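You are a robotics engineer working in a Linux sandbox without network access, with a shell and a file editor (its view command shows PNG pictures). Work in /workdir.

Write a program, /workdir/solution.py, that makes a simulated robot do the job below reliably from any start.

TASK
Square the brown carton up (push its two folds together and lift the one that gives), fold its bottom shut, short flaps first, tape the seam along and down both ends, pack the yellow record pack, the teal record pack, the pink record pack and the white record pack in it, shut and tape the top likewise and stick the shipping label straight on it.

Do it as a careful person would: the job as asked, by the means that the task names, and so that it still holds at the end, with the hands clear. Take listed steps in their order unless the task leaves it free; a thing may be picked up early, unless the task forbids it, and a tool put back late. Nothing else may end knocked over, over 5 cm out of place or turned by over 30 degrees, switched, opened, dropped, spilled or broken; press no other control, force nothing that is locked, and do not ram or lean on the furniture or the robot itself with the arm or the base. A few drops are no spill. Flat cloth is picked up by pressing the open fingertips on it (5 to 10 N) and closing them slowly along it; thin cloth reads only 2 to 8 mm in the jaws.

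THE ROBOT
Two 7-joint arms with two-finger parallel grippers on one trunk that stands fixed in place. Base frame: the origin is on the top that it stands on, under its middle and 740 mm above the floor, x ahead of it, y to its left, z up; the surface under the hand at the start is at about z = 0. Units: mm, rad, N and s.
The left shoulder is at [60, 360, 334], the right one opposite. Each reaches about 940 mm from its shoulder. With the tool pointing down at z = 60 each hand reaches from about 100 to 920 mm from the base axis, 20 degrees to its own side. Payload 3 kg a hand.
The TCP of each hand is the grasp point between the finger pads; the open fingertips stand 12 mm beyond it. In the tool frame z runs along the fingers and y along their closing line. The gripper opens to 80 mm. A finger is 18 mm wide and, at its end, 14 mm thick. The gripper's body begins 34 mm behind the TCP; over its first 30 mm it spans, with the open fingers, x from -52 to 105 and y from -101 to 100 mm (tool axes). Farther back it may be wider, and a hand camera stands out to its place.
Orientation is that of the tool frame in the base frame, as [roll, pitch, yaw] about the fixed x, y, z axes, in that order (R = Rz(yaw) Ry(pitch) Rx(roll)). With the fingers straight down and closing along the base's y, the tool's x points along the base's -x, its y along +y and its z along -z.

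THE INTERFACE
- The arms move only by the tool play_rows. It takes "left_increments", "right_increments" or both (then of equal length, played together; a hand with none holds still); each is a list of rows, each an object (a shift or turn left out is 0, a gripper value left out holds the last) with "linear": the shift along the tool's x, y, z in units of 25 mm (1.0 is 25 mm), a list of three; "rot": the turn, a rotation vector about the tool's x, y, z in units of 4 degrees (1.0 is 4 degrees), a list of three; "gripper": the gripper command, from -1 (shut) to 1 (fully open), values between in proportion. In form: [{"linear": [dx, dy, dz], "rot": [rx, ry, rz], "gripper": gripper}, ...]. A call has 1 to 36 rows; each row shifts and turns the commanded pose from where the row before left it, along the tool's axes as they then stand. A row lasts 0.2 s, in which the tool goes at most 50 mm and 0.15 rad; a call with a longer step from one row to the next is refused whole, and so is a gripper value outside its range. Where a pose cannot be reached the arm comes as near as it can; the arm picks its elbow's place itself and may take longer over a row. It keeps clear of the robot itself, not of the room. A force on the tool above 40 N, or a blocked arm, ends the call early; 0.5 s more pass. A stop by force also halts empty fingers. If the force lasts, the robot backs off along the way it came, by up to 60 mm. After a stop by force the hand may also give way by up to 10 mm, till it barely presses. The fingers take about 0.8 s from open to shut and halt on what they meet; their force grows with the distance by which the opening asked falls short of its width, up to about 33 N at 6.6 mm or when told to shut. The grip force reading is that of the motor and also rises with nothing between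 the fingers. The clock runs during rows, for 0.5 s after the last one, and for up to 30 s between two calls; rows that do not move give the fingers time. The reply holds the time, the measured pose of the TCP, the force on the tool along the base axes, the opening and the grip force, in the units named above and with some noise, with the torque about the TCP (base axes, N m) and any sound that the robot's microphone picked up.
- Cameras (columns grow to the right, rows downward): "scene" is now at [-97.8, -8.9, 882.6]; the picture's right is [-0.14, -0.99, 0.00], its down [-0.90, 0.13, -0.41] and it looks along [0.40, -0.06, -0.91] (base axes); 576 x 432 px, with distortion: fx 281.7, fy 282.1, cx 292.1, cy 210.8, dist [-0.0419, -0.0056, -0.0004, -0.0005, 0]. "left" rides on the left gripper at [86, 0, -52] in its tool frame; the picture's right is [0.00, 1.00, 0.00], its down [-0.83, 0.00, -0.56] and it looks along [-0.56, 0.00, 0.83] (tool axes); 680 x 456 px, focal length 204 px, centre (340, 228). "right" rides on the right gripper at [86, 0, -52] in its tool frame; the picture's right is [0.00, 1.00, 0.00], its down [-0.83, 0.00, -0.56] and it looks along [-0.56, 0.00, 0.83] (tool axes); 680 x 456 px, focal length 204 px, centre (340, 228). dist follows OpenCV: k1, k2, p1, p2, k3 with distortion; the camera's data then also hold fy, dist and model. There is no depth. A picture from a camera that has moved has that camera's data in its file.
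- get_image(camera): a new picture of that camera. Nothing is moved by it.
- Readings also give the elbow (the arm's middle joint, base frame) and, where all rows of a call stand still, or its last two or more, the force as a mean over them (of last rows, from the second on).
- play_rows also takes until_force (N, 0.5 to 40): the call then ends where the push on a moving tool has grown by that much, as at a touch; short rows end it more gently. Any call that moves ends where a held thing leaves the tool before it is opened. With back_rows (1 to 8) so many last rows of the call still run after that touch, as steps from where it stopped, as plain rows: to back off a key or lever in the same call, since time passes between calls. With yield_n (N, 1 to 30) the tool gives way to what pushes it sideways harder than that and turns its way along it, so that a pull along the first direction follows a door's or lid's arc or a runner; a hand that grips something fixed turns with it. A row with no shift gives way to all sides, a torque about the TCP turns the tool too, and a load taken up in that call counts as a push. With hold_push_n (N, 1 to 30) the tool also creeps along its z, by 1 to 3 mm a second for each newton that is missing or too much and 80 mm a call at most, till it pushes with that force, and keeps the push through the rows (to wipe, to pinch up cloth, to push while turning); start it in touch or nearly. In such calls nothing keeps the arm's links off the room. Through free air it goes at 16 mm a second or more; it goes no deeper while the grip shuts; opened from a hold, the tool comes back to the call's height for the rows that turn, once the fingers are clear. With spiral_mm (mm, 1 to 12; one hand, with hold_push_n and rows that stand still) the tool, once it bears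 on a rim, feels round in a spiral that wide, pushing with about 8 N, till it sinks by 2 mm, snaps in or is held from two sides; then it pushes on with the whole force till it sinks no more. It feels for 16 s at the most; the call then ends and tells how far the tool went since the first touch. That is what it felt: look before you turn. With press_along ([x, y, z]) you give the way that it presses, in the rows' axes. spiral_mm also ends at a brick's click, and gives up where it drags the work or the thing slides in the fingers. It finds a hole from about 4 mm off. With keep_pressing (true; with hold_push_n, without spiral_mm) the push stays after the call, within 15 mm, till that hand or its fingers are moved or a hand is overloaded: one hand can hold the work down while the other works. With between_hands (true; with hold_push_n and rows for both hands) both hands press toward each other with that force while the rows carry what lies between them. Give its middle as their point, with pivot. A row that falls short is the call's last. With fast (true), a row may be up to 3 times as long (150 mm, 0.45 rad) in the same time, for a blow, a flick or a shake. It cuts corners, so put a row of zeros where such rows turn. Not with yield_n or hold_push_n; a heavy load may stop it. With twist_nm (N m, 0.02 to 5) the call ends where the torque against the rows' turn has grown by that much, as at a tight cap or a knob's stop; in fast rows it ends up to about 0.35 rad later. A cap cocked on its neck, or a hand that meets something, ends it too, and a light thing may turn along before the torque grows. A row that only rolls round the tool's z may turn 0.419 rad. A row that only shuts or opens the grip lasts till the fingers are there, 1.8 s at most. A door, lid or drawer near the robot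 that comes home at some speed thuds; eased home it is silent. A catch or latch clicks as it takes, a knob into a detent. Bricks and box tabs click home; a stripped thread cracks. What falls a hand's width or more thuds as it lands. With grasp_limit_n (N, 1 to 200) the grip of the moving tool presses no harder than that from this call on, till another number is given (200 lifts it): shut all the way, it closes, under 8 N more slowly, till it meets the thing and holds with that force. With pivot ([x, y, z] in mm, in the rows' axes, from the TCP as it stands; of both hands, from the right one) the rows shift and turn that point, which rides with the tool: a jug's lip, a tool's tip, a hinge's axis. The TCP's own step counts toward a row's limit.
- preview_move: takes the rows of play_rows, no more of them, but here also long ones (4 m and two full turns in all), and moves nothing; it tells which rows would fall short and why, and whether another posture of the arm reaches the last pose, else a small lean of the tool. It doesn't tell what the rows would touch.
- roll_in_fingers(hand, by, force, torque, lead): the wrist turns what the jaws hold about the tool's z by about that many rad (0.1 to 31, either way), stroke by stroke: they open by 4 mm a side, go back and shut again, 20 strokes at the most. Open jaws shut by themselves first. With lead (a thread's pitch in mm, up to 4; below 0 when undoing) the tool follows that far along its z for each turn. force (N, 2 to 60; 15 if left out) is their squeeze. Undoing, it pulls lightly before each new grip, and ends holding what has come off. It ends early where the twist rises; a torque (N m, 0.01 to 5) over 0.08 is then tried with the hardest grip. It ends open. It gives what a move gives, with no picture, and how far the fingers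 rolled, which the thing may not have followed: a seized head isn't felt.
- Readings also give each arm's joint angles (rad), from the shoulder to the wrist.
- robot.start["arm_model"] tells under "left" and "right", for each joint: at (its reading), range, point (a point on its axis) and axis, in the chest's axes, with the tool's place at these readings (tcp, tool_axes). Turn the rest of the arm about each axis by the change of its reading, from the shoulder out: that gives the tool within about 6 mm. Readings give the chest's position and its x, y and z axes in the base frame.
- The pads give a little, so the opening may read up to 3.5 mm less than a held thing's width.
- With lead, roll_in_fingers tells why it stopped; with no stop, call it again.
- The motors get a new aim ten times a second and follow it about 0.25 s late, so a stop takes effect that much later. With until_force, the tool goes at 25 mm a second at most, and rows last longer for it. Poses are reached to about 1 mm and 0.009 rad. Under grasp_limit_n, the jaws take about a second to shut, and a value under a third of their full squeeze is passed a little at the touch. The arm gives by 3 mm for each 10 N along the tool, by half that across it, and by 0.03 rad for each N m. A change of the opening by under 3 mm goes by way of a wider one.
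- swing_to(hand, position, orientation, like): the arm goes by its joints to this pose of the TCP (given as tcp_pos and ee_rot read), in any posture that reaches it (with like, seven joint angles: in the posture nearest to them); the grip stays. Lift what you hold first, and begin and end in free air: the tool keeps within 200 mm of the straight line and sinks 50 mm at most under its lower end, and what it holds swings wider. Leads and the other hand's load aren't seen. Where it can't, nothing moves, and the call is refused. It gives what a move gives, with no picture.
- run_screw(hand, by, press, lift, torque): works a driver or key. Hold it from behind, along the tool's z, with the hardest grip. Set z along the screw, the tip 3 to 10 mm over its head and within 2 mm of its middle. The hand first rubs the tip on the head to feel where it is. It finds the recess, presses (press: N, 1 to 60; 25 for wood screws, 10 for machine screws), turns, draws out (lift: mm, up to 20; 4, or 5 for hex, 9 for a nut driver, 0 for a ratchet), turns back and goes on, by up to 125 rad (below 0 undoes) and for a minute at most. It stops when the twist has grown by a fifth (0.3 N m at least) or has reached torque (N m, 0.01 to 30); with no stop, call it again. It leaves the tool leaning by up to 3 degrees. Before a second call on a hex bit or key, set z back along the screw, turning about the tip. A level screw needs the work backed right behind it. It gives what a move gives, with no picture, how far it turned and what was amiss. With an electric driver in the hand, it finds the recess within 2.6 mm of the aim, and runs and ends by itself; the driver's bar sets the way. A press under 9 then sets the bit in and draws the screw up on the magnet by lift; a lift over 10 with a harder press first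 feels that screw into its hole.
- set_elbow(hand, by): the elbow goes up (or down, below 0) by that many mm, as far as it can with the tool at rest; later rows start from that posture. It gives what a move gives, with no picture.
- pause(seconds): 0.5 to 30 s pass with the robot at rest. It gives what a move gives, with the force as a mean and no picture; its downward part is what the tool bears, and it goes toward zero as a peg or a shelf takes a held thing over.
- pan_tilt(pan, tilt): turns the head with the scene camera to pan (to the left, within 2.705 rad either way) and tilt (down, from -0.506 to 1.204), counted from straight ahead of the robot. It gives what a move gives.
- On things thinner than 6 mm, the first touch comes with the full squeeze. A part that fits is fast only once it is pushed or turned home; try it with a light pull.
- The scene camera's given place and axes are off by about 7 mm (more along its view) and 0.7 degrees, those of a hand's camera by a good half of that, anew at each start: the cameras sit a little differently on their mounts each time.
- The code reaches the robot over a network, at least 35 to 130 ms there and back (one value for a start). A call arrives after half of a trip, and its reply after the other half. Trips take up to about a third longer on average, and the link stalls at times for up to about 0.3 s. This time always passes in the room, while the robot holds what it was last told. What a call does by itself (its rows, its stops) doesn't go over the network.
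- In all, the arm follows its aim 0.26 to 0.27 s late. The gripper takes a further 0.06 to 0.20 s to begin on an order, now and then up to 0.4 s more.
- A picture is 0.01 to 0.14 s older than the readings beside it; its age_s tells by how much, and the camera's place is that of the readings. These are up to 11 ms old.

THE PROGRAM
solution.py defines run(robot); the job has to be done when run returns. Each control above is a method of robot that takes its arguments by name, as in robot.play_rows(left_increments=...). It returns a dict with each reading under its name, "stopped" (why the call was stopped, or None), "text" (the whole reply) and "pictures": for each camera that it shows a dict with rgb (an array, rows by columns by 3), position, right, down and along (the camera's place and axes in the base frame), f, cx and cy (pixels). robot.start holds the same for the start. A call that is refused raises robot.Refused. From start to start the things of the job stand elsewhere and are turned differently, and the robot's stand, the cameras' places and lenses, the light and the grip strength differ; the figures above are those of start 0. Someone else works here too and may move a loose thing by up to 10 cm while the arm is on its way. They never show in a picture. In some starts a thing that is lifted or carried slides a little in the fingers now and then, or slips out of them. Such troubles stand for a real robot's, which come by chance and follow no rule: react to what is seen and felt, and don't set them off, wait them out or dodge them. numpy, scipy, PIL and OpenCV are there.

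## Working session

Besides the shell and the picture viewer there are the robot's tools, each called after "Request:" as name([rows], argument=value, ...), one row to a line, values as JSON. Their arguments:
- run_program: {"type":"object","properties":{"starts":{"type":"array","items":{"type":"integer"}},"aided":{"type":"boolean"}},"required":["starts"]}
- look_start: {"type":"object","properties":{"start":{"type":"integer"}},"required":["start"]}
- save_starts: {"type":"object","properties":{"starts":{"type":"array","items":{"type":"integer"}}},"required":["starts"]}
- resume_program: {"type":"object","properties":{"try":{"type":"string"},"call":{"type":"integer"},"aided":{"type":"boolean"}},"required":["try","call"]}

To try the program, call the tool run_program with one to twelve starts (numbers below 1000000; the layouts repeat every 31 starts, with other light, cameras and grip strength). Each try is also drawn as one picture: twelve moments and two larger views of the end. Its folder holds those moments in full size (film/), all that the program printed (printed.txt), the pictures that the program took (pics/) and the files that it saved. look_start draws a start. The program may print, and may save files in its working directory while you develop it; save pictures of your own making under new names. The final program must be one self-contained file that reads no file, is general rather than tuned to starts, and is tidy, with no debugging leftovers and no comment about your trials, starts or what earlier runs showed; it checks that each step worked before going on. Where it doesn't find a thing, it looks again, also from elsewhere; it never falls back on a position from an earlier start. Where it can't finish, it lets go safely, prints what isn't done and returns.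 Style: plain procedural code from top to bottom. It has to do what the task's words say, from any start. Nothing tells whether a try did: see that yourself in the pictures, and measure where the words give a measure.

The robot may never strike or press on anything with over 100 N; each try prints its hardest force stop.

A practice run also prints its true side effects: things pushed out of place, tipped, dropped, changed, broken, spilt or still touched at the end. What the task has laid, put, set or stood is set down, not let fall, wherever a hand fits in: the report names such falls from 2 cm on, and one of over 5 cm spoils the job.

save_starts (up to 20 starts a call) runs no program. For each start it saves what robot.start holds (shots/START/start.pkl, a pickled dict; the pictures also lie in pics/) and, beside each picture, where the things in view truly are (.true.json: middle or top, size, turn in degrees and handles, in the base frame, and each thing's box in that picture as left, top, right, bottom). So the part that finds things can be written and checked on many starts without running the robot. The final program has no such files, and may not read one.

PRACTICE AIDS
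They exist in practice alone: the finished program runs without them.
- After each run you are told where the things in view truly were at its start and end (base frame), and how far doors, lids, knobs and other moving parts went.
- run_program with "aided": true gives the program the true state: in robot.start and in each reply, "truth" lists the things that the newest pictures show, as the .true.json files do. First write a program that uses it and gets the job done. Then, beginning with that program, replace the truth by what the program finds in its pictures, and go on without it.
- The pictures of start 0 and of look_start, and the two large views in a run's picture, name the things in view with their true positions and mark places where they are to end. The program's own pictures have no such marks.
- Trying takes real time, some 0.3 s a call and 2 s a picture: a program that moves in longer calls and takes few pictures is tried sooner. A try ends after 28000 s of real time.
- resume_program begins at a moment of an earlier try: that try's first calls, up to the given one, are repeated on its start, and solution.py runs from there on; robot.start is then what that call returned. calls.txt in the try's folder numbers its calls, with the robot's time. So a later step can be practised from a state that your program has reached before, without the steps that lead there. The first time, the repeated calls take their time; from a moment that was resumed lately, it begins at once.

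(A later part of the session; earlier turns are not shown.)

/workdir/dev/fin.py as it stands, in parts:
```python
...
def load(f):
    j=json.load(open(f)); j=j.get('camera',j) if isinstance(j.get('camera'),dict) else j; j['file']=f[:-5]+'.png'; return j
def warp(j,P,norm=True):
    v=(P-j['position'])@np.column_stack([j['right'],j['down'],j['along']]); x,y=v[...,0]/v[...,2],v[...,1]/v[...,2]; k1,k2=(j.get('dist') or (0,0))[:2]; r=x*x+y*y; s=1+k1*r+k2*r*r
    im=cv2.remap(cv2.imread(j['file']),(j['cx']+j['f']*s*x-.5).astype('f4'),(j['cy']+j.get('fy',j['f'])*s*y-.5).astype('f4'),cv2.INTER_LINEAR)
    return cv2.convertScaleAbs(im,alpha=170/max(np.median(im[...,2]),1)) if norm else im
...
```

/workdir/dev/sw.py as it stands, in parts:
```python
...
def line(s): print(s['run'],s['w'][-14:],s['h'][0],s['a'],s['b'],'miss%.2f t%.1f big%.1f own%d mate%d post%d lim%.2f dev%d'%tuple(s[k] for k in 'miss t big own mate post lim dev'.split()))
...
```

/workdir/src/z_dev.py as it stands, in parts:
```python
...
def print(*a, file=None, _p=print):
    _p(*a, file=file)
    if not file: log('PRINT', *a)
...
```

View /tmp/m.png

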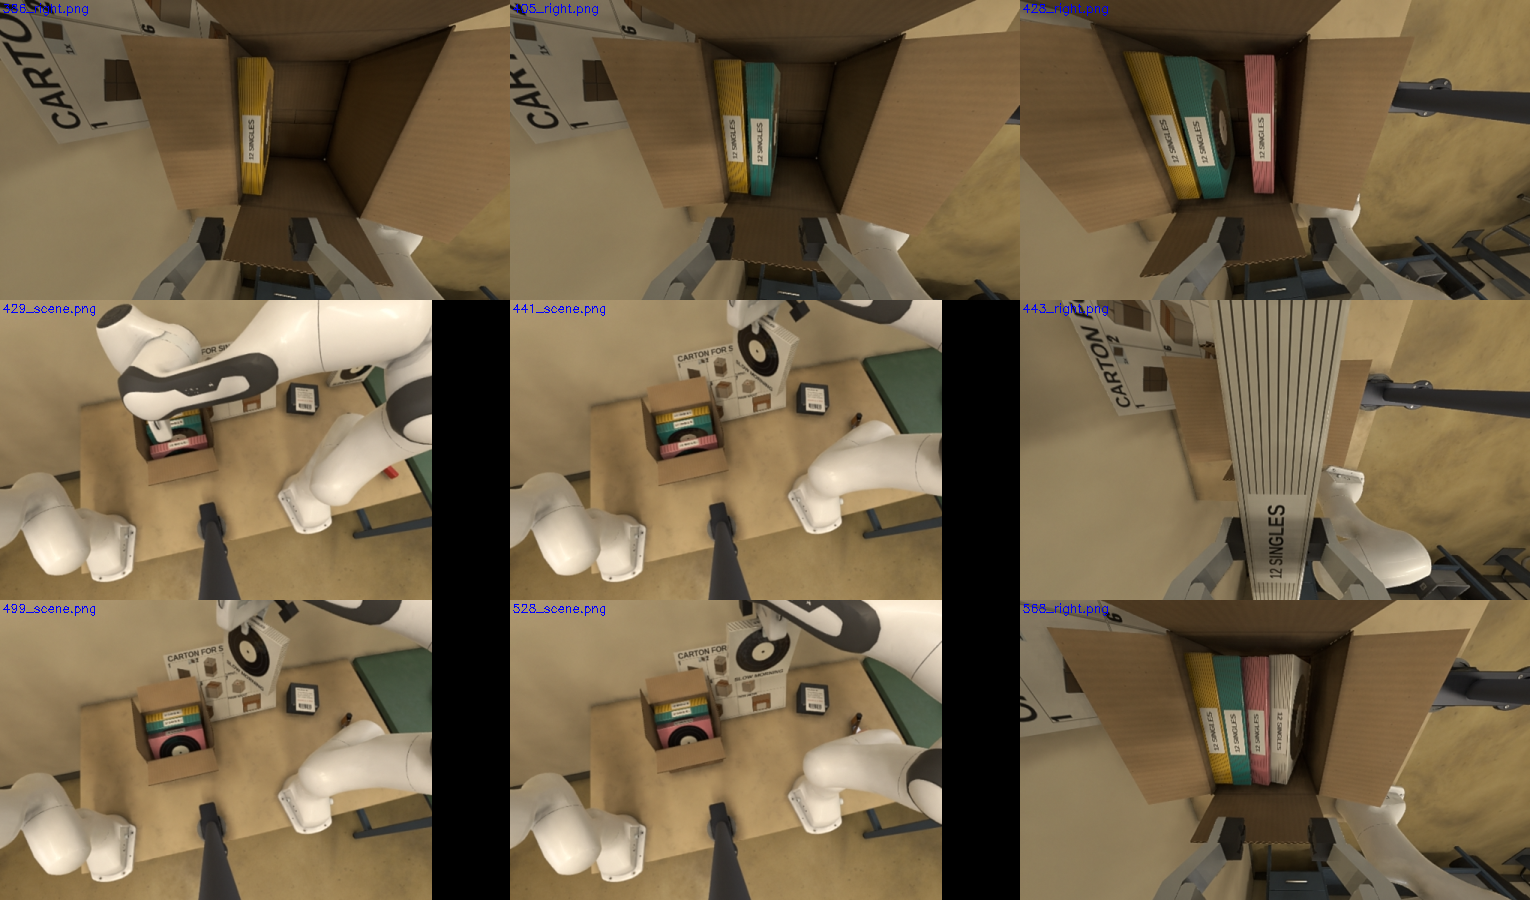

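```bash
cd /workdir && cat src/c_see.py
```

```text
# ---------------------------------------------------------------- pictures
# A colour is (brightness, red against green, green against blue) in logarithms, counted from the table's colour.

CAMERAS = (L, R, SCENE)
BLURS = (0.6, 1.2, 2.4, 4.8, 9.6)
COLOURS = dict(  # each with how much it may differ
    table=((0.1, 0, 0), (0.8, 0.07, 0.08)), card=((-0.4, 0.09, 0.08), (0.9, 0.08, 0.11)),
    yellow=((-0.1, 0.06, 0.6), (0.8, 0.12, 0.36)), teal=((-0.4, -0.6, -0.18), (0.9, 0.42, 0.2)),
    pink=((0, 0.28, -0.24), (0.8, 0.2, 0.16)), white=((0.3, -0.1, -0.18), (0.7, 0.1, 0.14)),
    black=((-1.3, -0.03, -0.08), (0.7, 0.25, 0.3)), slate=((-0.9, -0.14, -0.27), (0.7, 0.13, 0.17)),
    red=((-0.3, 0.75, -0.17), (0.9, 0.35, 0.2)), orange=((-0.3, 0.27, 0.45), (0.8, 0.15, 0.25)),
    steel=((-0.1, -0.12, -0.22), (1.2, 0.12, 0.16)))
MOUNTS = dict(error=np.zeros(18),  # for each camera, the shift and the turn (rad) by which its data are off
              spread=np.diag(np.kron((0.55, 0.55, 1), (5, 5, 9, 0.009, 0.009, 0.009)) ** 2))


def colours(rgb):
    red, green, blue = np.moveaxis(np.log(rgb + np.float32(8)), -1, 0)
    return np.stack([(red + green + blue) / 3, red - green, green - blue], -1)


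def columns(view):
    return 6 * CAMERAS.index(view['camera']) + np.arange(6)


def mount(view, errors):
    """Sets the camera's place and axes, allowing for the errors of its mount."""
    given, error = np.column_stack([view['right'], view['down'], view['along']]), errors[columns(view)]
    view.update(eye=view['position'] + given @ error[:3], axes=given @ Rotation.from_rotvec(error[3:]).as_matrix())


def bulge(view, squared):
    k1, k2 = view.get('dist', (0, 0))[:2]
    return 1 + (k1 + k2 * np.minimum(squared, 3)) * np.minimum(squared, 3)


def pixels(view, points):
    """Rows and columns in which the points show; those outside the picture come to lie on its border."""
    v = (points - view['eye']) @ view['axes']
    x, y = (v[..., k] / np.maximum(v[..., 2], 1e-3) for k in (0, 1))
    scale, (high, wide) = bulge(view, x * x + y * y), view['rgb'].shape[:2]
    return (np.clip(view['cy'] + view.get('fy', view['f']) * scale * y, 0, high - 1).astype(int),
            np.clip(view['cx'] + view['f'] * scale * x, 0, wide - 1).astype(int))


def rays(view, row, column):
    x, y = (column + 0.5 - view['cx']) / view['f'], (row + 0.5 - view['cy']) / view.get('fy', view['f'])
    scale = np.ones_like(x)
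    for _ in range(4):
        scale = bulge(view, (x * x + y * y) / scale ** 2)
    return unit(np.stack([x, y, scale], -1)) @ view['axes'].T


def first_hit(eye, directions, blocks):
    """How far rays go before they meet one of the boxes."""
    nearest = np.full(directions.shape[:-1], np.inf)
    for block in blocks:
        inward = np.linalg.inv(block['axes']).T
        pace = 1 / (directions @ inward + 1e-9)
        middle, half = (block['centre'] - eye) @ inward * pace, block['half'] * np.abs(pace)
        enter, leave = (middle - half).max(-1), (middle + half).min(-1)
        nearest = np.where((enter < leave) & (enter > 0), np.minimum(nearest, enter), nearest)
    return nearest


def shown(view, points, blur=0):
    """The colours at the points, blurred over about so many mm."""
    level = np.searchsorted(BLURS[:-1], 0.7 * blur * view['f'] / length(points - view['eye']))
    return view['colours'][(level, *pixels(view, points))] - STATE[view['camera'], 'table colour']


def in_sight(view, points):
    row, column = pixels(view, points)
    return view['free'][row // 4, column // 4] > length(points - view['eye']) - 10


def prepared(camera, picture):
    """A picture with its colours, and with how far each ray goes before the robot hides the rest."""
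    view = dict(picture, camera=camera)
    mount(view, MOUNTS['error'])
    view['colours'] = np.array([colours(cv2.GaussianBlur(np.float32(view['rgb']), None, blur)) for blur in BLURS])
    view['rays'] = rays(view, *np.mgrid[1.5:view['rgb'].shape[0]:4, 1.5:view['rgb'].shape[1]:4])
    free = first_hit(view['eye'], view['rays'], FIXED[1:3])
    for hand in (L, R):
        palm = moved_box(box((0, 0, -70), (44, 206, 78)), measured(hand))
        free = np.minimum(free, first_hit(view['eye'], view['rays'], [FOOT[hand], palm]))
        for centre, radius in zip(*balls(hand, joints(hand), opened(width(hand)))):
            ahead = view['rays'] @ (centre - view['eye'])
            hit = (ahead > 0) & (length(centre - view['eye']) ** 2 - ahead ** 2 < (1.2 * radius + 3) ** 2)
            free[hit] = np.minimum(free[hit], ahead[hit] - radius)
    view['free'] = view['past robot'] = np.pad(free[1:-1, 1:-1], 1)
    if (camera, 'table colour') not in STATE:
        table = np.array([(x, y, 0) for x in range(0, 600, 15) for y in range(-750, 400, 15)])
        STATE[camera, 'table colour'] = np.median(view['colours'][1][pixels(view, table[in_sight(view, table)])], 0)
    return view


def look(*cameras):
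    return [prepared(camera, STATE['robot'].get_image(camera=camera)['pictures'][camera]) for camera in cameras]


def likeness(seen, colour):
    usual, leeway = np.moveaxis(colour, -2, 0)
    return 1 / (1 + length((seen - usual) / leeway) ** 4 / 2)


def contrast(a, b):
    return length((a - b) / vec(0.3, 0.06, 0.08))


def mount_rows(view, points, normals):
    """How the places at which the points are seen move along the normals with the errors of the mounts."""
    result, levers = np.zeros((len(points), 18)), np.cross(points - view['eye'], normals)
    result[:, columns(view)] = np.hstack([normals @ view['axes'], levers @ view['axes']])
    return result


def dark_patch(view, point):
    """The ray to the middle of the dark patch that shows near the point, and the patch's size."""
    top, left = np.subtract(pixels(view, point), 65)
    _, seen, _, blurred, _ = view['colours'][:, top:top + 130, left:left + 130].sum(-1)
    row, column = np.add(np.unravel_index(blurred[45:85, 45:85].argmin(), (40, 40)), 45)
    dark = cv2.morphologyEx(np.uint8(seen < blurred[row, column] + 0.75), cv2.MORPH_OPEN, np.ones((9, 9)))
    _, patches, stats, centres = cv2.connectedComponentsWithStats(dark)
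    return rays(view, *centres[patches[row, column], ::-1] + (top, left)), stats[patches[row, column], -1]


def see_fingers(view):
    """Measures how a hand camera sits, if it shows the dark pads of the open fingers clearly."""
    p, axes = measured(view['camera'])
    pads = [p + axes @ vec(0, side * 45.4, 2.5) for side in (1, -1)]
    directions, sizes = zip(*(dark_patch(view, pad) for pad in pads))
    if max(sizes) > min(1.2 * min(sizes), 3200):
        return
    for pad, ray in zip(pads, directions):
        normals = frame(ray, axes[:, 1]).T[:2]
        slopes, spread = mount_rows(view, np.array([pad, pad]), normals), MOUNTS['spread']
        gain = spread @ slopes.T @ np.linalg.inv(slopes @ spread @ slopes.T + 0.2 * np.eye(2))
        MOUNTS['error'] = MOUNTS['error'] + gain @ (normals @ (pad - view['eye']) - slopes @ MOUNTS['error'])
        MOUNTS['spread'] = spread - gain @ slopes @ spread


# ---------------------------------------------------------------- fitting shapes to pictures
# A shape is a list of parts (edges, box or None).  An edge is a point, its direction, the normals of the face
# in front of it and of the face behind it, and the colour of the face in front.

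@lru_cache(None)
def box_edges(colour, size):
    edges, sides = [], np.vstack([np.eye(3), -np.eye(3)])
    for front, back in ((front, back) for front in sides for back in sides if front @ back == 0):
        along = np.cross(back, front)
        shares = np.linspace(-1, 1, 2 * round(abs(along @ size) / (4 + max(size) / 25)) + 1)[1::2]
        edges += [((front + back + share * along) * size / 2, along, front, back, *COLOURS[colour]) for share in shares]
    return np.array(edges)


def solid(colour, centre, size, axes=np.eye(3)):
    return placed(box_edges(colour, size), (vec(*centre), axes)), box(centre, size, axes)


def sheet(colour, centre, size, axes=np.eye(3)):
    edges = box_edges(colour, (*size, 0))
    return placed(edges[edges[:, 2, 2] > 0] * vec(1, 1, 1, 0, 1, 1)[:, None], (vec(*centre), axes)), None


def disc(colour, centre, normal, radius, count):
    spokes = rot(normal, np.arange(count) * 360 / count) @ frame(normal, X)[:, 0]
    return np.array([(centre + radius * out, np.cross(out, normal), normal, 0 * Z, *COLOURS[colour])
                     for out in spokes]), None


def drum(colour, centre, radius, thick):
    """The round face of a cylinder that stands along z."""
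    edges = []
    for out in rot(Z, np.arange(0, 360, 12)) @ X:
        for end in (Z, -Z):
            edges.append((centre + radius * out + thick / 2 * end, np.cross(end, out), out, end, *COLOURS[colour]))
            edges += [(centre + radius * out + share * thick * end, end, *rot(end, vec(6, -6)) @ out, *COLOURS[colour])
                      for share in (-0.4, -0.2, 0, 0.2, 0.4)]
    return np.array(edges), box(centre, (1.5 * radius, 1.5 * radius, thick))


def placed(edges, pose):
    result = np.broadcast_to(edges, pose[0].shape[:-1] + edges.shape).copy()
    result[..., :4, :] = edges[:, :4] @ pose[1].swapaxes(-1, -2)[..., None, :, :]
    result[..., 0, :] += pose[0][..., None, :]
    return result


def outline(view, edges):
    """Which of the edges are in sight and on an outline, and for these the way outward as the camera sees it."""
    v = unit(edges[..., 0, :] - view['eye'])
    along, front, back = np.einsum('...kj,...j->k...', edges[..., 1:4, :], v)
    chosen = (np.abs(along) < 0.94) & (front < -0.08) & (back >= -0.08)
    chosen[chosen] = in_sight(view, edges[..., 0, :][chosen])
    return chosen, unit(np.cross(edges[..., 1, :][chosen], v[chosen]))


def response(inside, outside, colour):
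    """From 0 to 1, how much two colours side by side look like the edge of a face of that colour."""
    step = contrast(inside, outside) ** 2
    return likeness(inside, colour) * step / (1 + step)


def rough_scores(edges, poses, views, leeway):
    """For each pose, how well the pictures show the edges within about leeway mm."""
    total, count = 0, len(edges) * len(views) / 12
    edges = placed(edges, poses)
    for view in views:
        chosen, out = outline(view, edges)
        points, colour = edges[..., 0, :][chosen], edges[..., 4:, :][chosen]
        inside, outside = (shown(view, points + side * leeway * out, leeway / 3) for side in (-1, 1))
        total += np.bincount(np.nonzero(chosen)[0], response(inside, outside, colour), len(edges)).astype(float)
        count += chosen.sum(1)
    return total / count


def matches(view, edges, blocks, reach):
    """The edges that should show, the ways outward, how far out each does show, and how clearly."""
    chosen, out = outline(view, edges)
    v = edges[chosen, 0] - view['eye']
    behind = first_hit(view['eye'], unit(v + 2 * out), blocks) - length(v)
    clear = behind > np.where(edges[chosen, 3].any(1), 15, -15)
    chosen, out, v = np.flatnonzero(chosen)[clear], out[clear], v[clear]
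    pitch = np.maximum(max(reach / 8, 0.5), 0.6 * length(v) / view['f'])[:, None]
    across = edges[chosen, :1] + (np.arange(-13.5, 14) * pitch)[..., None] * out[:, None]
    seen = shown(view, across, 0.7 * pitch)
    inside = sum(share * seen[:, 4 - k:23 - k] for k, share in enumerate((0.25, 0.25, 0.2, 0.2, 0.1)))
    outside = sum(share * seen[:, 5 + k:24 + k] for k, share in enumerate((0.25, 0.25, 0.2, 0.2, 0.1)))
    step = contrast(inside, outside)
    clarity = response(inside, outside, edges[chosen, None, 4:])[:, 1:-1]
    clarity *= (step[:, 1:-1] >= step[:, :-2]) & (step[:, 1:-1] >= step[:, 2:]) & in_sight(view, across[:, 5:22])
    clarity /= 1 + (np.arange(-8, 9) / 8) ** 2
    return chosen, out, (clarity.argmax(1) - 8) * pitch[:, 0], clarity.max(1), pitch[:, 0]


def fit(shape, posed, values, spreads, views, leeway):
    """Adjusts the values (two shifts, a turn and the shape's own) and the mounts till the edges lie where they show."""
    def edges_at(values):
        return placed(np.vstack([edges for edges, _ in shape(*values[3:])]), posed(values[:3]))

    count = len(values)
    start = now = np.hstack([values, MOUNTS['error']])
    known = np.linalg.inv(block_diag(np.diag(np.square(spreads)), MOUNTS['spread']))
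    for reach in leeway * vec(1.8, 1.2, 0.8, 0.5, 0.4):
        pose, edges = posed(now[:3]), edges_at(now[:count])
        blocks = [moved_box(block, pose) for _, block in shape(*now[3:count]) if block]
        changes = np.stack([edges_at(now[:count] + step)[:, 0] - edges[:, 0] for step in np.eye(count)], -1)
        found = []
        for view in views:
            mount(view, now[count:])
            chosen, out, *rest = matches(view, edges, blocks, reach)
            by_values, by_mounts = (out[:, None] @ changes[chosen])[:, 0], -mount_rows(view, edges[chosen, 0], out)
            found.append((np.hstack([by_values, by_mounts]), *rest))
        slopes, offsets, clarity, pitch = map(np.concatenate, zip(*found))
        change = 0 * now
        for tolerance in (5, 3, 2, 1.5):
            agreed = clarity / (1 + ((offsets - slopes @ change) / pitch / tolerance) ** 4)
            weighted = slopes.T * agreed / (3 + 6 * pitch ** 2)
            spread = np.linalg.inv(known + weighted @ slopes)
            change = spread @ (weighted @ offsets + known @ (start - now))
        now = now + change
    return dict(pose=posed(now[:3]), values=now[:count], share=agreed.sum() / (len(agreed) + 15 * len(views)),
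                mounts=dict(error=now[count:], spread=spread[count:, count:]))


def moved_box(block, pose):
    return dict(centre=pose[0] + pose[1] @ block['centre'], half=block['half'], axes=pose[1] @ block['axes'])


def moved_shape(shape, pose):
    return [(placed(edges, pose), block and moved_box(block, pose)) for edges, block in shape]


def locate(name, shape, views, pose, reach=(120, 120, 36), leeway=12, own=(), plane=np.eye(3), spreads=None):
    """Finds a shape that has shifted and turned in a plane, within reach of the pose.

    own holds (value, spread) for each of the shape's arguments.
    """
    def posed(values):
        return pose[0] + values[..., :2] @ plane.T[:2], rot(plane[:, 2], values[..., 2]) @ pose[1]

    others = [block for thing, block in THINGS.items() if thing != name]
    for view in views:
        mount(view, MOUNTS['error'])
        view['free'] = np.minimum(view['past robot'], first_hit(view['eye'], view['rays'], others))
    expected, doubts = np.reshape(own, (-1, 2)).T
    edges = np.random.default_rng(0).permutation(np.vstack([edges for edges, _ in shape(*expected)]))
    pitch = vec(1, 1, 60 / length(np.cross(edges[:, 0], plane[:, 2] @ pose[1])).max()) * 1.2 * leeway
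    grid = np.stack(np.meshgrid(*(np.arange(-k, k + 1) for k in np.round(reach / pitch))), -1).reshape(-1, 3)
    for block in [] if own else others:
        grid = grid[gap(posed(grid * pitch)[0], 10, block) > 0]
    for count in (40, 120, 400):
        few = edges[:max(count, 300000 // len(grid))]
        parts = np.array_split(grid, len(grid) * len(few) // 30000 + 1)
        scores = np.hstack([rough_scores(few, posed(part * pitch), views, leeway) for part in parts])
        grid = grid[np.argsort(-scores)[:len(grid) // 10 + 100]]
    tried = [0 * Z]
    for candidate in grid:
        if len(tried) < 4 and np.abs(candidate - tried).max(1).min() > (len(tried) > 1):
            tried.append(candidate)
    spreads = (*(spreads or 2 * pitch), *doubts)
    fits = [fit(shape, posed, np.hstack([candidate * pitch, expected]), spreads, views, leeway) for candidate in tried]
    for found in fits:
        found['stayed'] = steps(pose, found['pose'], 25, 0.17) == 1
    return max(fits, key=lambda found: found['share'] * (1 + 0.08 * (found is fits[0]) + 0.2 * found['stayed']))


# ---------------------------------------------------------------- the shapes of the things

def pack_shape(colour):
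    records = [disc('black', 16 * out + 14 * Z, out, 72, 20) for out in (Y, -Y)]
    return [solid(colour, 0 * Z, (184, 32, 184)), sheet('white', 92 * Z, (68, 24))] + records


HANDLE, ROLL, ROLLER = vec(-88, -17, 0), vec(36.3, 10, 0), vec(141.3, -50.7, 0)  # the middles of the tape gun's parts


def gun_shape():
    """The tape gun's handle and the face of its roll, and then its other parts."""
    hidden = [disc(colour, ROLL - 24.5 * Z, -Z, radius, 30)[0] for colour, radius in (('orange', 53.7), ('red', 36.3))]
    return [solid('red', tuple(HANDLE), (128, 20.5, 26)), disc('orange', ROLL + 24.5 * Z, Z, 53.7, 48),
            disc('red', ROLL + 24.5 * Z, Z, 36.3, 20), disc('black', ROLLER + 25 * Z, Z, 12, 12),
            drum('orange', ROLL, 53.7, 49), solid('orange', (124, -12, 0), (84, 1, 48), rot(Z, -50)),
            sheet('steel', (12, -8, -29), (107, 55), rot(X, 180)),
            *((edges[edges[:, 0, 1] > 20], box((30, -10, -28), (140, 56, 2))) for edges in hidden)]


SHAPES = dict(
    leaflet=[solid('white', (0, 0, 135), (420, 3, 300), rot(X, -30))],
    gun=gun_shape(),
    carton=[solid('card', 6 * Z, (388, 388, 12))],
    yellow=pack_shape('yellow'), teal=pack_shape('teal'), pink=pack_shape('pink'),
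    feeder=[solid('slate', (-29, 0, -38), (106, 114, 73)), sheet('white', 0 * Z, (114, 76))],
    white=pack_shape('white'))
BOUNDS = dict({name: shape[0][1] for name, shape in SHAPES.items() if name != 'carton'},
              feeder=box((-26, 0, -38), (118, 120, 74)), gun=box(0 * Z, (306, 126, 30)))
LIES = dict(  # the origin's height, the heading give or take so much, and the share of the edges that has to show
    leaflet=(0, -90, 50, 0.4), gun=(29, 0, 80, 0.22), carton=(0, -90, 40, 0.15), feeder=(75, 180, 80, 0.3),
    **{name: (92, -90, 90, 0.24) for name in PACKS})


def tilted(lift, pitch, roll):
    """The pose of a gun with its handle over the origin and its lowest point so high above it."""
    axes = rot(Y, -pitch) @ rot(X, roll)
    lowest = min((edges[:, 0] @ axes[2]).min() for edges, _ in SHAPES['gun'])
    return (lift - lowest) * Z - axes @ HANDLE * (X + Y), axes


def label_shape(lift, pitch, roll):
    edges, _ = sheet('white', lift * Z, (114, 76), rot(Y, -pitch) @ rot(X, roll))
    return [(edges[edges[:, 0, 0] + edges[:, 0, 1] < 35], None)]  # the corner by which it is held is left out


def lying_shape(skew):
    axes = np.column_stack([X, Y, rot(Y, skew) @ Z])
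    return [solid('card', (0, 0, 93.5 * cos(skew)), (215, 388, 184), axes)]


def upright_shape(height, skew, short, near, far):
    """The carton with its upper flaps at these angles; the origin lies in the middle of its rim."""
    u, v = rot(Z, skew / 2) @ X, rot(Z, -skew / 2) @ Y
    parts = [solid('card', (0, 0, -height / 2), (215, 184, height - 2), np.column_stack([u, v, Z]))]
    for side, angle in ((1, far), (-1, near)):
        for hinge, along, wide, bend in ((side * 91.5 * v, side * u, 210, angle),
                                         (side * 107 * u - 4 * Z, -side * v, 174, short)):
            axes = frame(Z, along) @ rot(X, bend)
            parts.append(solid('card', hinge + 45 * axes[:, 2], (wide, 4, 90), axes))
    return parts


# ---------------------------------------------------------------- finding the things

def accept(name, found, least=0.17):
    """The pose of a fit, if enough of its edges show.  A clear fit also tells more about the cameras' mounts."""
    if found['share'] < least:
        raise Unseen('the %s is not seen' % name)
    if found['share'] > 0.3:
        MOUNTS.update(found['mounts'])
        MOUNTS['spread'] += np.diag(np.tile(np.repeat((0.1, 0.0003), 3), 3) ** 2)
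    return found['pose']


def note(name, pose):
    PLACES[name] = pose
    if name in BOUNDS:
        THINGS[name] = moved_box(BOUNDS[name], pose)


def see(name, views, anywhere=False, shaded=False):
    """Finds a thing near its last place or anywhere on the table, and tells whether it has stayed in place.

    Less of it has to show where the hand shades it.
    """
    height, heading, turn, least = LIES[name]
    pose, reach = (vec(300, -180, height), rot(Z, heading)), (320, 620, turn)
    if not anywhere:
        pose, reach = PLACES[name], (120, 120, 30)
    found = locate(name, lambda: SHAPES[name], views, pose, reach, leeway=12 if height else 17)
    note(name, accept(name, found, least + 0.04 * anywhere - 0.07 * shaded))
    return found['stayed']


def red_ray(view):
    """The camera's place, and the way from there to where most of the tape gun's red shows."""
    ways = np.moveaxis(np.mgrid[-160:640:8, -1120:480:8, 45:46][..., 0], 0, -1) - view['eye']
    red = in_sight(view, view['eye'] + ways)
    red &= likeness(shown(view, view['eye'] + ways, 3), np.array(COLOURS['red'])) > 0.7
    others = [block for thing, block in THINGS.items() if thing not in ('gun', 'feeder', 'leaflet')]
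    red &= first_hit(view['eye'], unit(ways), others) > length(ways) + 60
    amount = cv2.GaussianBlur(np.float32(red), None, 6, borderType=cv2.BORDER_CONSTANT)
    if amount.max() < 0.05:
        raise Unseen('the gun is not seen')
    return view['eye'], ways[np.unravel_index(amount.argmax(), amount.shape)]


def see_fallen_gun(views):
    """Finds the gun on either side or edge, with an end propped up, or on top of something."""
    def located(rest, spreads):
        spot = eye + way * (holding(*tilted(*rest), (HANDLE, np.eye(3)))[0] - eye)[2] / way[2]
        return locate('gun', lambda *own: moved_shape(SHAPES['gun'], tilted(*own)), views,
                      (spot * (X + Y), np.eye(3)), (130, 130, 180), own=list(zip(rest, spreads)))

    eye, way = red_ray(views[0])
    tops = [0, 75] + [STATE['rim'][0][2] + 30] if 'rim' in STATE else [0]
    lying = [located((lift, 0, 0), (2 + lift / 15, 1 + lift / 30, 2 + lift / 30)) for lift in tops]
    others = [located((0, pitch, roll), (5, 7, 14)) for pitch in (-50, -33, -16, 3, 22) for roll in (0, 90, 180, -90)]
    lying, found = (max(fits, key=lambda found: found['share']) for fits in (lying, others))
    found = found if found['share'] > 1.1 * lying['share'] else lying
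    note('gun', holding(*accept('gun', found, 0.22), tilted(*found['values'][3:])))


def see_table(views):
    found = locate('table', lambda: [sheet('table', 0 * Z, (700, 1300))], views, (vec(300, -180, 0), np.eye(3)),
                   reach=(200, 300, 0), leeway=14)
    middle, _ = accept('table', found, 0.1)
    STATE['table'] = middle + vec(350, -650, 0)  # its far right corner
    THINGS['wall'] = box(middle + vec(400, 0, 300), (100, 3000, 1500))


def see_lying(views):
    """Finds the opened carton on its side and how far it is from square, and tells whether it has stayed in place."""
    centre, u = STATE['lying']
    found = locate('carton', lying_shape, views, (centre - 94 * Z, frame(Z, u)), leeway=14, own=[(STATE['skew'], 6)])
    middle, axes = accept('carton', found)
    STATE.update(lying=(middle + 94 * Z, axes[:, 0]), skew=found['values'][3])
    return found['stayed']


def see_upright(views, other_flaps=()):
    """Finds the upright carton, whose flaps may also stand in other ways, and tells whether it has stayed in place."""
    def located(flaps):
        skew = (0, 7) if flaps[0] < 80 and not top_up(rim) else (0, 1)
        return locate('carton', lambda *own: upright_shape(rim[2], *own), views, (rim, frame(Z, u)),
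                      own=[skew] + [(angle, 2 if angle > 80 else 7) for angle in flaps])

    rim, u = STATE['rim']
    fits = {flaps: located(flaps) for flaps in {STATE['flaps'], *other_flaps}}
    flaps = max(fits, key=lambda flaps: fits[flaps]['share'])
    middle, axes = accept('carton', fits[flaps])
    STATE.update(rim=(middle, axes[:, 0]), flaps=flaps)
    return fits[flaps]['stayed']


def see_held(name, grip):
    """The right hand's pose in the frame of the thing that it holds, which may have slid between the fingers.

    Little shows of a pack, so it counts as turned only where that fits the picture clearly better.
    """
    (p, axes), back, views = measured(R), (-grip[0], np.eye(3)), look(R)
    shape = moved_shape(SHAPES[name][:4], back)
    along, margin = (1, 0.08) if name in PACKS else (12, 0)
    slid, swung = (locate(name, lambda: shape, views, (p, axes @ grip[1].T), vec(along, 12, turn), leeway=5,
                          plane=axes @ rot(X, 90), spreads=(along / 4, 3, turn / 3)) for turn in (1, 18))
    origin, turned = (swung if swung['share'] > slid['share'] + margin else slid)['pose']
    return grip[0] + (p - origin) @ turned, turned.T @ axes


def see_label(views, middle, free, held):
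    """The middle of the label, which lies about level near that place, and the angle by which it is turned."""
    found = locate('label', label_shape, views, (middle, frame(Z, free)), reach=(45, 45, 35), leeway=9,
                   own=[(4, 4), (0, 4), (7, 5)] if held else [(0, 0.1)] * 3)
    seen, axes = accept('label', found)
    return seen, wrapped(azimuth(axes[:, 0]) - azimuth(free))


def share_of(colour, views, points):
    """The share of the points in sight that show this colour."""
    seen = np.vstack([shown(view, points[in_sight(view, points)], 2) for view in views])
    like, card = (likeness(seen, np.array(COLOURS[name])) for name in (colour, 'card'))
    return np.sum(like > np.maximum(card, 0.3)) / max(len(seen), 1)
```

```bash
cd /workdir/dev && cat fin.py; cat ev.py; cat all.sh; ls
```

```text
"""fin.py PATTERN: checks of a final-build run from its pics alone"""
import sys, glob, json, re, numpy as np, cv2
Z=np.array([0,0,1.])
def load(f):
    j=json.load(open(f)); j=j.get('camera',j) if isinstance(j.get('camera'),dict) else j; j['file']=f[:-5]+'.png'; return j
def warp(j,P,norm=True):
    v=(P-j['position'])@np.column_stack([j['right'],j['down'],j['along']]); x,y=v[...,0]/v[...,2],v[...,1]/v[...,2]; k1,k2=(j.get('dist') or (0,0))[:2]; r=x*x+y*y; s=1+k1*r+k2*r*r
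    im=cv2.remap(cv2.imread(j['file']),(j['cx']+j['f']*s*x-.5).astype('f4'),(j['cy']+j.get('fy',j['f'])*s*y-.5).astype('f4'),cv2.INTER_LINEAR)
    return cv2.convertScaleAbs(im,alpha=170/max(np.median(im[...,2]),1)) if norm else im
def red(im): im=np.log(im+8.); return im[...,2]-im[...,1]
rows=[]
for d in sorted(sum((glob.glob('/workdir/runs/'+p) for p in sys.argv[1:]),[]),key=lambda d:(d.split('/')[-1][:3],int(d.split('start')[1]))):
    F=sorted((f for f in glob.glob(d+'/pics/*.json') if 'true' not in f),key=lambda f:int(f.split('/')[-1].split('_')[0])); J=[load(f) for f in F]; cam=[f.split('_')[-1][:-5] for f in F]
    parts={}; lens={}; top_k=None
    for k in range(len(F)-2):
        if cam[k:k+3]!=['left','right','scene']: continue
        a,b=np.array(J[k]['position']),np.array(J[k+1]['position'])
        if abs(np.linalg.norm(a-b)-500)>15 or abs(a[2]-b[2])>12 or min(abs(a[2]-278),abs(a[2]-367))>12: continue
        top=a[2]<320; rim=(a+b)/2; rim[2]=208 if top else 297; u=(b-a)*(1,1,0); u/=np.linalg.norm(u); far=np.cross(Z,u)
        for side,j in ((-1,J[k]),(1,J[k+1]),(0,J[k+2])):
            A,B=np.meshgrid(np.arange(-120,120,2.) if side==0 else np.arange(10,-80,-2.)[::side],np.arange(70,-70,-2.)); A,B=A[...,None],B[...,None]
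            P=rim+B*far+(A*u+2*Z if side==0 else 108*side*u+A*Z); parts[top,side]=warp(j,P)
            r=red(warp(j,P,False)); t=(np.median(r[[29,30,31,39,40,41]],0)-np.median(r[[12,14,56,58]],0))>.08
            lens[top,side]=int(-A[0,t,0].min()) if side and t.any() else '%d%%'%(100*t[10:110].mean())
        if top: top_k,top_pose=k,(rim,u,far)
    extra=[np.zeros((70,80,3),'u1')]*2
    if top_k:
        rim,u,far=top_pose; A,B=np.meshgrid(np.arange(-120,120,3.),np.arange(105,-105,-3.)); P=rim+B[...,None]*far+A[...,None]*u
        packs=[k for k in range(1,top_k) if cam[k-1:k+1]==['right','scene'] and cam[k-2]!='left']
        if packs: extra[0]=warp(J[packs[-1]],P-18*Z)
        film=sorted(glob.glob(d+'/film/*scene*.png')) or sorted(glob.glob(d+'/film/*.png')); j=dict(J[top_k+2],file=film[-1]); extra[1]=warp(j,P+2*Z)
    print(d.split('start')[1],*[lens.get((t,s),'-') for t in (False,True) for s in (-1,0,1)],end=' | ')
    lab=np.zeros((70,36,3),'u1'); cv2.putText(lab,d.split('start')[1],(0,40),0,.45,(255,255,255))
    rows.append(np.pad(np.hstack([lab]+[parts.get((t,s),np.zeros((70,45 if s else 120,3),'u1')) for t in (False,True) for s in (-1,0,1)]+extra),((1,1),(0,4),(0,0))))
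n=(len(rows)+1)//2 if len(rows)>4 else len(rows); rows+=[rows[0]*0]*(-len(rows)%n)
cv2.imwrite('/tmp/m.png',np.hstack([np.vstack(rows[k:k+n]) for k in range(0,len(rows),n)]))
import sys, pickle, json, time, types, glob, os
import rec
src = lambda *n: '\n'.join(open('/workdir/src/%s.py' % k).read() for k in n)
open('/tmp/evsrc%d.py' % os.getpid(), 'w').write(src('a_base', 'b_arm', 'c_see', 'd_job'))
exec(compile(src('a_base', 'b_arm', 'c_see', 'd_job'), '/tmp/evsrc%d.py' % os.getpid(), 'exec'))
z = open('/workdir/src/z_dev.py').read(); exec(z[z.index('def true_upright'):z.index('def dev_look')])
np.set_printoptions(legacy="1.25", precision=1, suppress=True, linewidth=200)
M0 = dict(MOUNTS)
def begin(s):
    d = pickle.load(open(f'/workdir/shots/{s}/start.pkl', 'rb')); STATE.clear(); THINGS.clear(); LOAD.clear(); MOUNTS.update(M0)
    STATE.update(robot=types.SimpleNamespace(start=d), readings=d); T = {}
    for c in CAMERAS: T.update({t['name']: t for t in json.load(open(f'/workdir/shots/{s}/pics/000_{c}.true.json'))['things']})
    return d, T
def draw(view, parts, pose, im=None, reach=5):
    im = view['rgb'][:, :, ::-1].copy() if im is None else im
    edges = placed(np.vstack([e for e, _ in parts]), pose); ch, out, off, cl, _ = matches(view, edges, [moved_box(b, pose) for _, b in parts if b], reach)
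    for r, c, k in zip(*pixels(view, edges[ch, 0]), cl): cv2.circle(im, (int(c), int(r)), 1, (0, 255, 0) if k > .5 else (0, 255, 255) if k > .25 else (255, 0, 255), -1)
    return im
def masked(view):
    im = view['rgb'][:, :, ::-1].copy(); m = np.repeat(np.repeat(np.isfinite(view['past robot']), 4, 0), 4, 1); im[m] = im[m] * (1, .75, .6); return im
def montage(ims, cols, sc=1, f='/tmp/m.png'):
    out = []
    for r in ims:
        im = np.zeros((456, 680, 3), 'u1'); im[:r.shape[0], :r.shape[1]] = r; out.append(cv2.resize(im[:400], None, fx=sc, fy=sc, interpolation=cv2.INTER_AREA))
    out += [out[0] * 0] * (-len(out) % cols); cv2.imwrite(f, np.vstack([np.hstack(out[k:k + cols]) for k in range(0, len(out), cols)]))
def survey_views(run):
    d, T = begin(int(run.split('start')[1]))
    for c in (L, R): see_fingers(prepared(c, d['pictures'][c]))
    V = [prepared(c, d['pictures'][c]) for c in CAMERAS]
    for f in rec.files(run)[:3]:
        r = rec.load(f); STATE['readings'] = r['r']; V.append(prepared(r['cam'], r['pic'])); T.update(r['truth'])
    return V, T
def tpose(t, z=0, dy=0): return vec(*t['centre'][:2], z), rot(Z, t['yaw'] + dy)
def fit_at(name, shape, views, pose, own=(), sp=(.5, .5, .3), leeway=8):
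    for view in views:
        mount(view, MOUNTS['error']); view['free'] = np.minimum(view['past robot'], first_hit(view['eye'], view['rays'], [b for n, b in THINGS.items() if n != name]))
    e, s = np.reshape(own, (-1, 2)).T
    return fit(shape, lambda v: (pose[0] + vec(*v[:2], 0), rot(Z, v[2]) @ pose[1]), np.hstack([0, 0, 0, e]), (*sp, *s), views, leeway)
def colour_samples(C, views, parts, pose):
    for view in views:
        edges = placed(np.vstack([e for e, _ in parts]), pose); ch, out, off, cl, pitch = matches(view, edges, [moved_box(b, pose) for _, b in parts if b], 5)
        seen = shown(view, edges[ch, 0] - 3 * pitch[:, None] * out, 1.2 * pitch)
        for c, s in zip(edges[ch, 4], seen): C.setdefault(next(n for n in COLOURS if np.allclose(COLOURS[n][0], c)), []).append(s)
def colour_report(C):
    for n, a in C.items(): print(n, len(a), *[np.percentile(np.array(a)[:, k], (10, 50, 90)).round(2).tolist() for k in range(3)])
def restore_rec(f):
    r = rec.load(f)
    for d, k in ((STATE, 'state'), (THINGS, 'things'), (PLACES, 'places'), (MOUNTS, 'mounts'), (LOAD, 'load'), (AIM, 'aim')): d.clear(); d.update(r[k])
    STATE['readings'] = r['r']; return r, prepared(r['cam'], r['pic'])
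def tagged(pattern, tag):
    idx = pickle.load(open('/tmp/tags.pkl', 'rb')) if os.path.exists('/tmp/tags.pkl') else {}; F = sorted(glob.glob(f'/workdir/runs/{pattern}/rec_*.pkl'))
    if any(f not in idx for f in F): idx.update({f: pickle.load(open(f, 'rb'))['tag'] for f in F if f not in idx}); pickle.dump(idx, open('/tmp/tags.pkl', 'wb'))
    return [f for f in F if re.search(tag, idx[f])]
#!/bin/bash
# all.sh a-b [starts]: offline check of job steps a..b (0 survey,1-4 park,5 square,6 stand,7 seal,8 gun,9 turn,10 splay,11-18 stow+check,19 seal,20 gun,21 label,22 check)
cd /workdir/dev; export OMP_NUM_THREADS=1; r=$1; shift; S=(${@:-$(seq 0 25)}); h=$((${#S[@]}/2))
python3 off2.py $r ${S[@]:0:$h} > /tmp/o1.txt 2>&1 & python3 off2.py $r ${S[@]:$h} > /tmp/o2.txt 2>&1; wait; cat /tmp/o1.txt /tmp/o2.txt | cut -c1-260
_e.py
_t.py
all.sh
b.sh
blame.py
cg.py
com.py
ctx.sh
droop.py
drop_exp.py
e1.py
ed.py
ends.py
ev.py
exp_a.py
exp_b.py
exp_r.py
exp_s.py
exp_t.py
fake.py
fg.py
fin.py
flip.py
fv.py
gp.py
gs.py
gun.py
gv.py
hv.py
jumps.py
kin.py
last.sh
lib1.py
lib2.py
lifts.py
lim.py
lp.py
mc.py
mc2.py
mk.sh
mkres.py
model.py
mont.py
off.py
off2.py
old
opt1.py
opt2.py
opt3.py
opt4.py
opt5.py
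opt6.py
opt7.py
pv.py
r25.py
rec.py
res.sh
rf.py
rp.py
rt.py
s1.py
s2.py
s3.py
s4.py
s5.py
s6.py
s7.py
shares.py
show.py
sv.py
sw.py
swings.txt
t1.py
t2.py
t3.py
t4.py
t5.py
t6.py
tables.json
tf.py
tx.py
uv.py
vis.py
why.py
world.py
```

```bash
cd /workdir/dev && cat > gapv.py <<'E'
"""gapv.py K PATTERN...: rectified right-camera view of K-th pack check"""
import sys, glob, json, numpy as np, cv2
Z=np.array([0,0,1.])
exec(open('fin.py').read().split('def red')[0].split("Z=np.array([0,0,1.])")[1])
K=int(sys.argv[1]); ims=[]
for d in sorted(sum((glob.glob('/workdir/runs/'+p) for p in sys.argv[2:]),[])):
    F=sorted((f for f in glob.glob(d+'/pics/*.json') if 'true' not in f),key=lambda f:int(f.split('/')[-1].split('_')[0])); cam=[f.split('_')[-1][:-5] for f in F]; num=[int(f.split('/')[-1].split('_')[0]) for f in F]
    P=[k for k in range(2,len(F)) if cam[k-1:k+1]==['right','scene'] and num[k]-num[k-1]==1 and (cam[k-2]!='left' or num[k-1]-num[k-2]>1)]
    P=[k for k in P if load(F[k-1])['position'][1]>-150 and load(F[k-1])['position'][2]<400]
    if len(P)<=K: continue
    j=load(F[P[K]-1]); A,B=np.meshgrid(np.arange(440,190,-1.),np.arange(-70,170,1.5)); pts=np.stack([A,B,A*0+191],-1)
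    im=warp(j,pts); cv2.putText(im,d.split('start')[1]+' %d'%num[P[K]-1],(2,12),0,.45,(255,0,0)); ims.append(np.pad(im,((1,1),(1,1),(0,0))))
ims+=[ims[0]*0]*(-len(ims)%6)
cv2.imwrite('/tmp/m.png',np.vstack([np.hstack(ims[k:k+6]) for k in range(0,len(ims),6)]))
E
python3 gapv.py 2 '093*' '095*' '098*'
```

```text
(no output)
```

View /tmp/m.png

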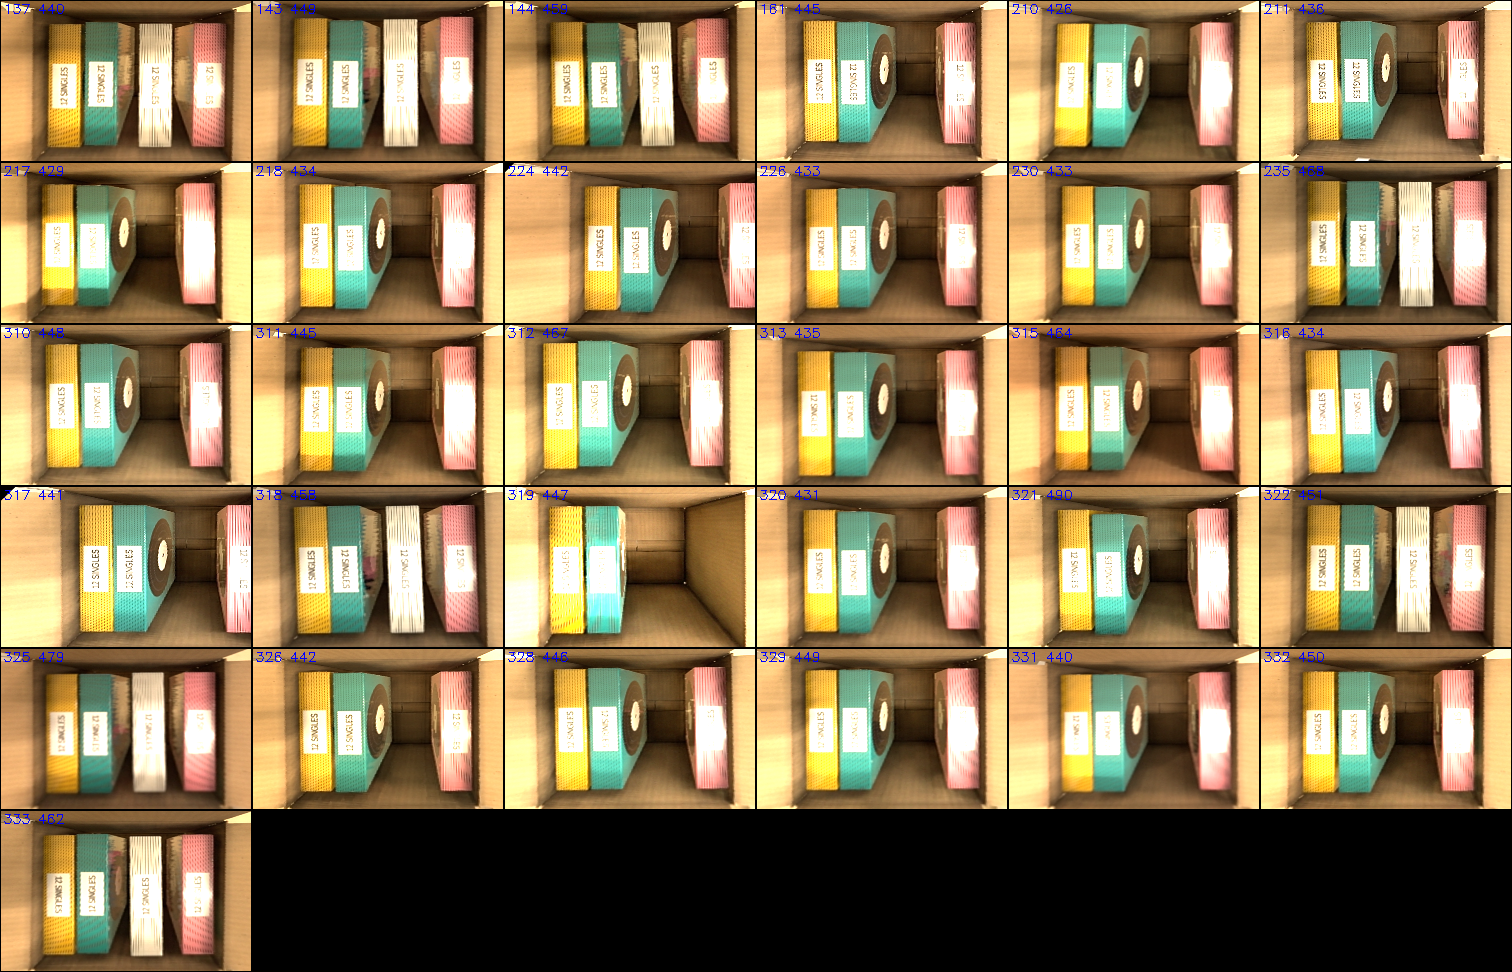

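```bash
cd /workdir/dev && cat > _t.py <<'E'
import sys, glob, json, numpy as np, cv2
Z=np.array([0,0,1.])
exec(open('fin.py').read().split('def red')[0].split("Z=np.array([0,0,1.])")[1])
ims=[]
d='/workdir/runs/098_start330'
for n in (380,386,399,405,422,428,443,472,501,530,562,568):
    j=load(glob.glob(d+'/pics/%d_*.json'%n)[0]); ax=np.column_stack([j['right'],j['down'],j['along']])
    T=ax@np.linalg.inv(np.column_stack([[0,1,0],[-.826,0,-.563],[-.563,0,.826]]))
    print(n,(np.array(j['position'])-T@[86,0,-52]).round(1),T[:,2].round(3),T[:,0].round(3))
for n in (378,386,387,397,405,406,420,428,429,441,470,499):
    j=load(glob.glob(d+'/pics/%d_*.json'%n)[0]); A,B=np.meshgrid(np.arange(500,130,-1.),np.arange(-70,170,1.)); pts=np.stack([A,B,A*0+200],-1)
    im=warp(j,pts); cv2.putText(im,str(n),(2,12),0,.45,(255,0,0)); 
    for x in range(200,451,50): cv2.line(im,(500-x,225),(500-x,240),(255,0,0))
    ims.append(np.pad(im,((1,1),(1,1),(0,0))))
cv2.imwrite('/tmp/m.png',np.vstack([np.hstack(ims[k:k+4]) for k in range(0,len(ims),4)]))
print(json.load(open(glob.glob(d+'/pics/420_*.json')[0])))
E
python3 _t.py; cat rec.py
```

```text
380 [342.7  58.2 503. ] [ 0.141 -0.084 -0.987] [ 0.006 -0.997  0.085]
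386 [352.4  58.2 336.9] [ 0.141 -0.086 -0.987] [ 0.007 -0.997  0.087]
399 [308.3  60.1 499.8] [ 0.111 -0.082 -0.991] [ 0.018 -0.997  0.085]
405 [316.1  55.2 339.2] [ 0.118 -0.082 -0.99 ] [ 0.016 -0.997  0.085]
422 [270.6  58.4 502.4] [-0.131 -0.093 -0.987] [ 0.04  -0.996  0.088]
428 [263.7  58.6 341.1] [-0.136 -0.093 -0.987] [ 0.039 -0.996  0.088]
443 [288.   60.1 501.9] [ 0.005 -0.091 -0.996] [ 0.029 -0.996  0.091]
472 [290.   59.1 499.7] [-0.001 -0.087 -0.997] [ 0.026 -0.996  0.087]
501 [287.8  56.6 496.9] [ 0.005 -0.087 -0.997] [ 0.025 -0.996  0.087]
530 [326.5  57.  499.4] [ 0.002 -0.09  -0.996] [ 0.028 -0.996  0.09 ]
562 [341.8  59.3 499.6] [ 0.002 -0.085 -0.997] [ 0.009 -0.997  0.085]
568 [344.3  59.2 358.4] [-0.    -0.056 -0.999] [ 0.004 -0.999  0.056]
{'position': [-99.4, -12.8, 881.8], 'right': [-0.2061, -0.9785, 0.0], 'down': [-0.8988, 0.1893, -0.3954], 'along': [0.3869, -0.0815, -0.9185], 'f': 318.1, 'cx': 292.1, 'cy': 210.8, 'fy': 318.6, 'dist': [-0.0419, -0.0056, -0.0004, -0.0005, 0], 'model': 'radial', 'age_s': 0.019}
import pickle, glob, cv2, numpy as np
def load(f):
    d = pickle.load(open(f, 'rb')); p = d['pic']; p['rgb'] = cv2.imdecode(p['rgb'], 1); d['file'] = f
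    for k in ('position', 'right', 'down', 'along'): p[k] = np.array(p[k], float)
    return d
def files(run): return sorted(glob.glob(f'/workdir/runs/{run}/rec_*.pkl'))
def index(run): return [(f[-7:-4], *[pickle.load(open(f, 'rb'))[k] for k in ('cam', 'tag')]) for f in files(run)]
```

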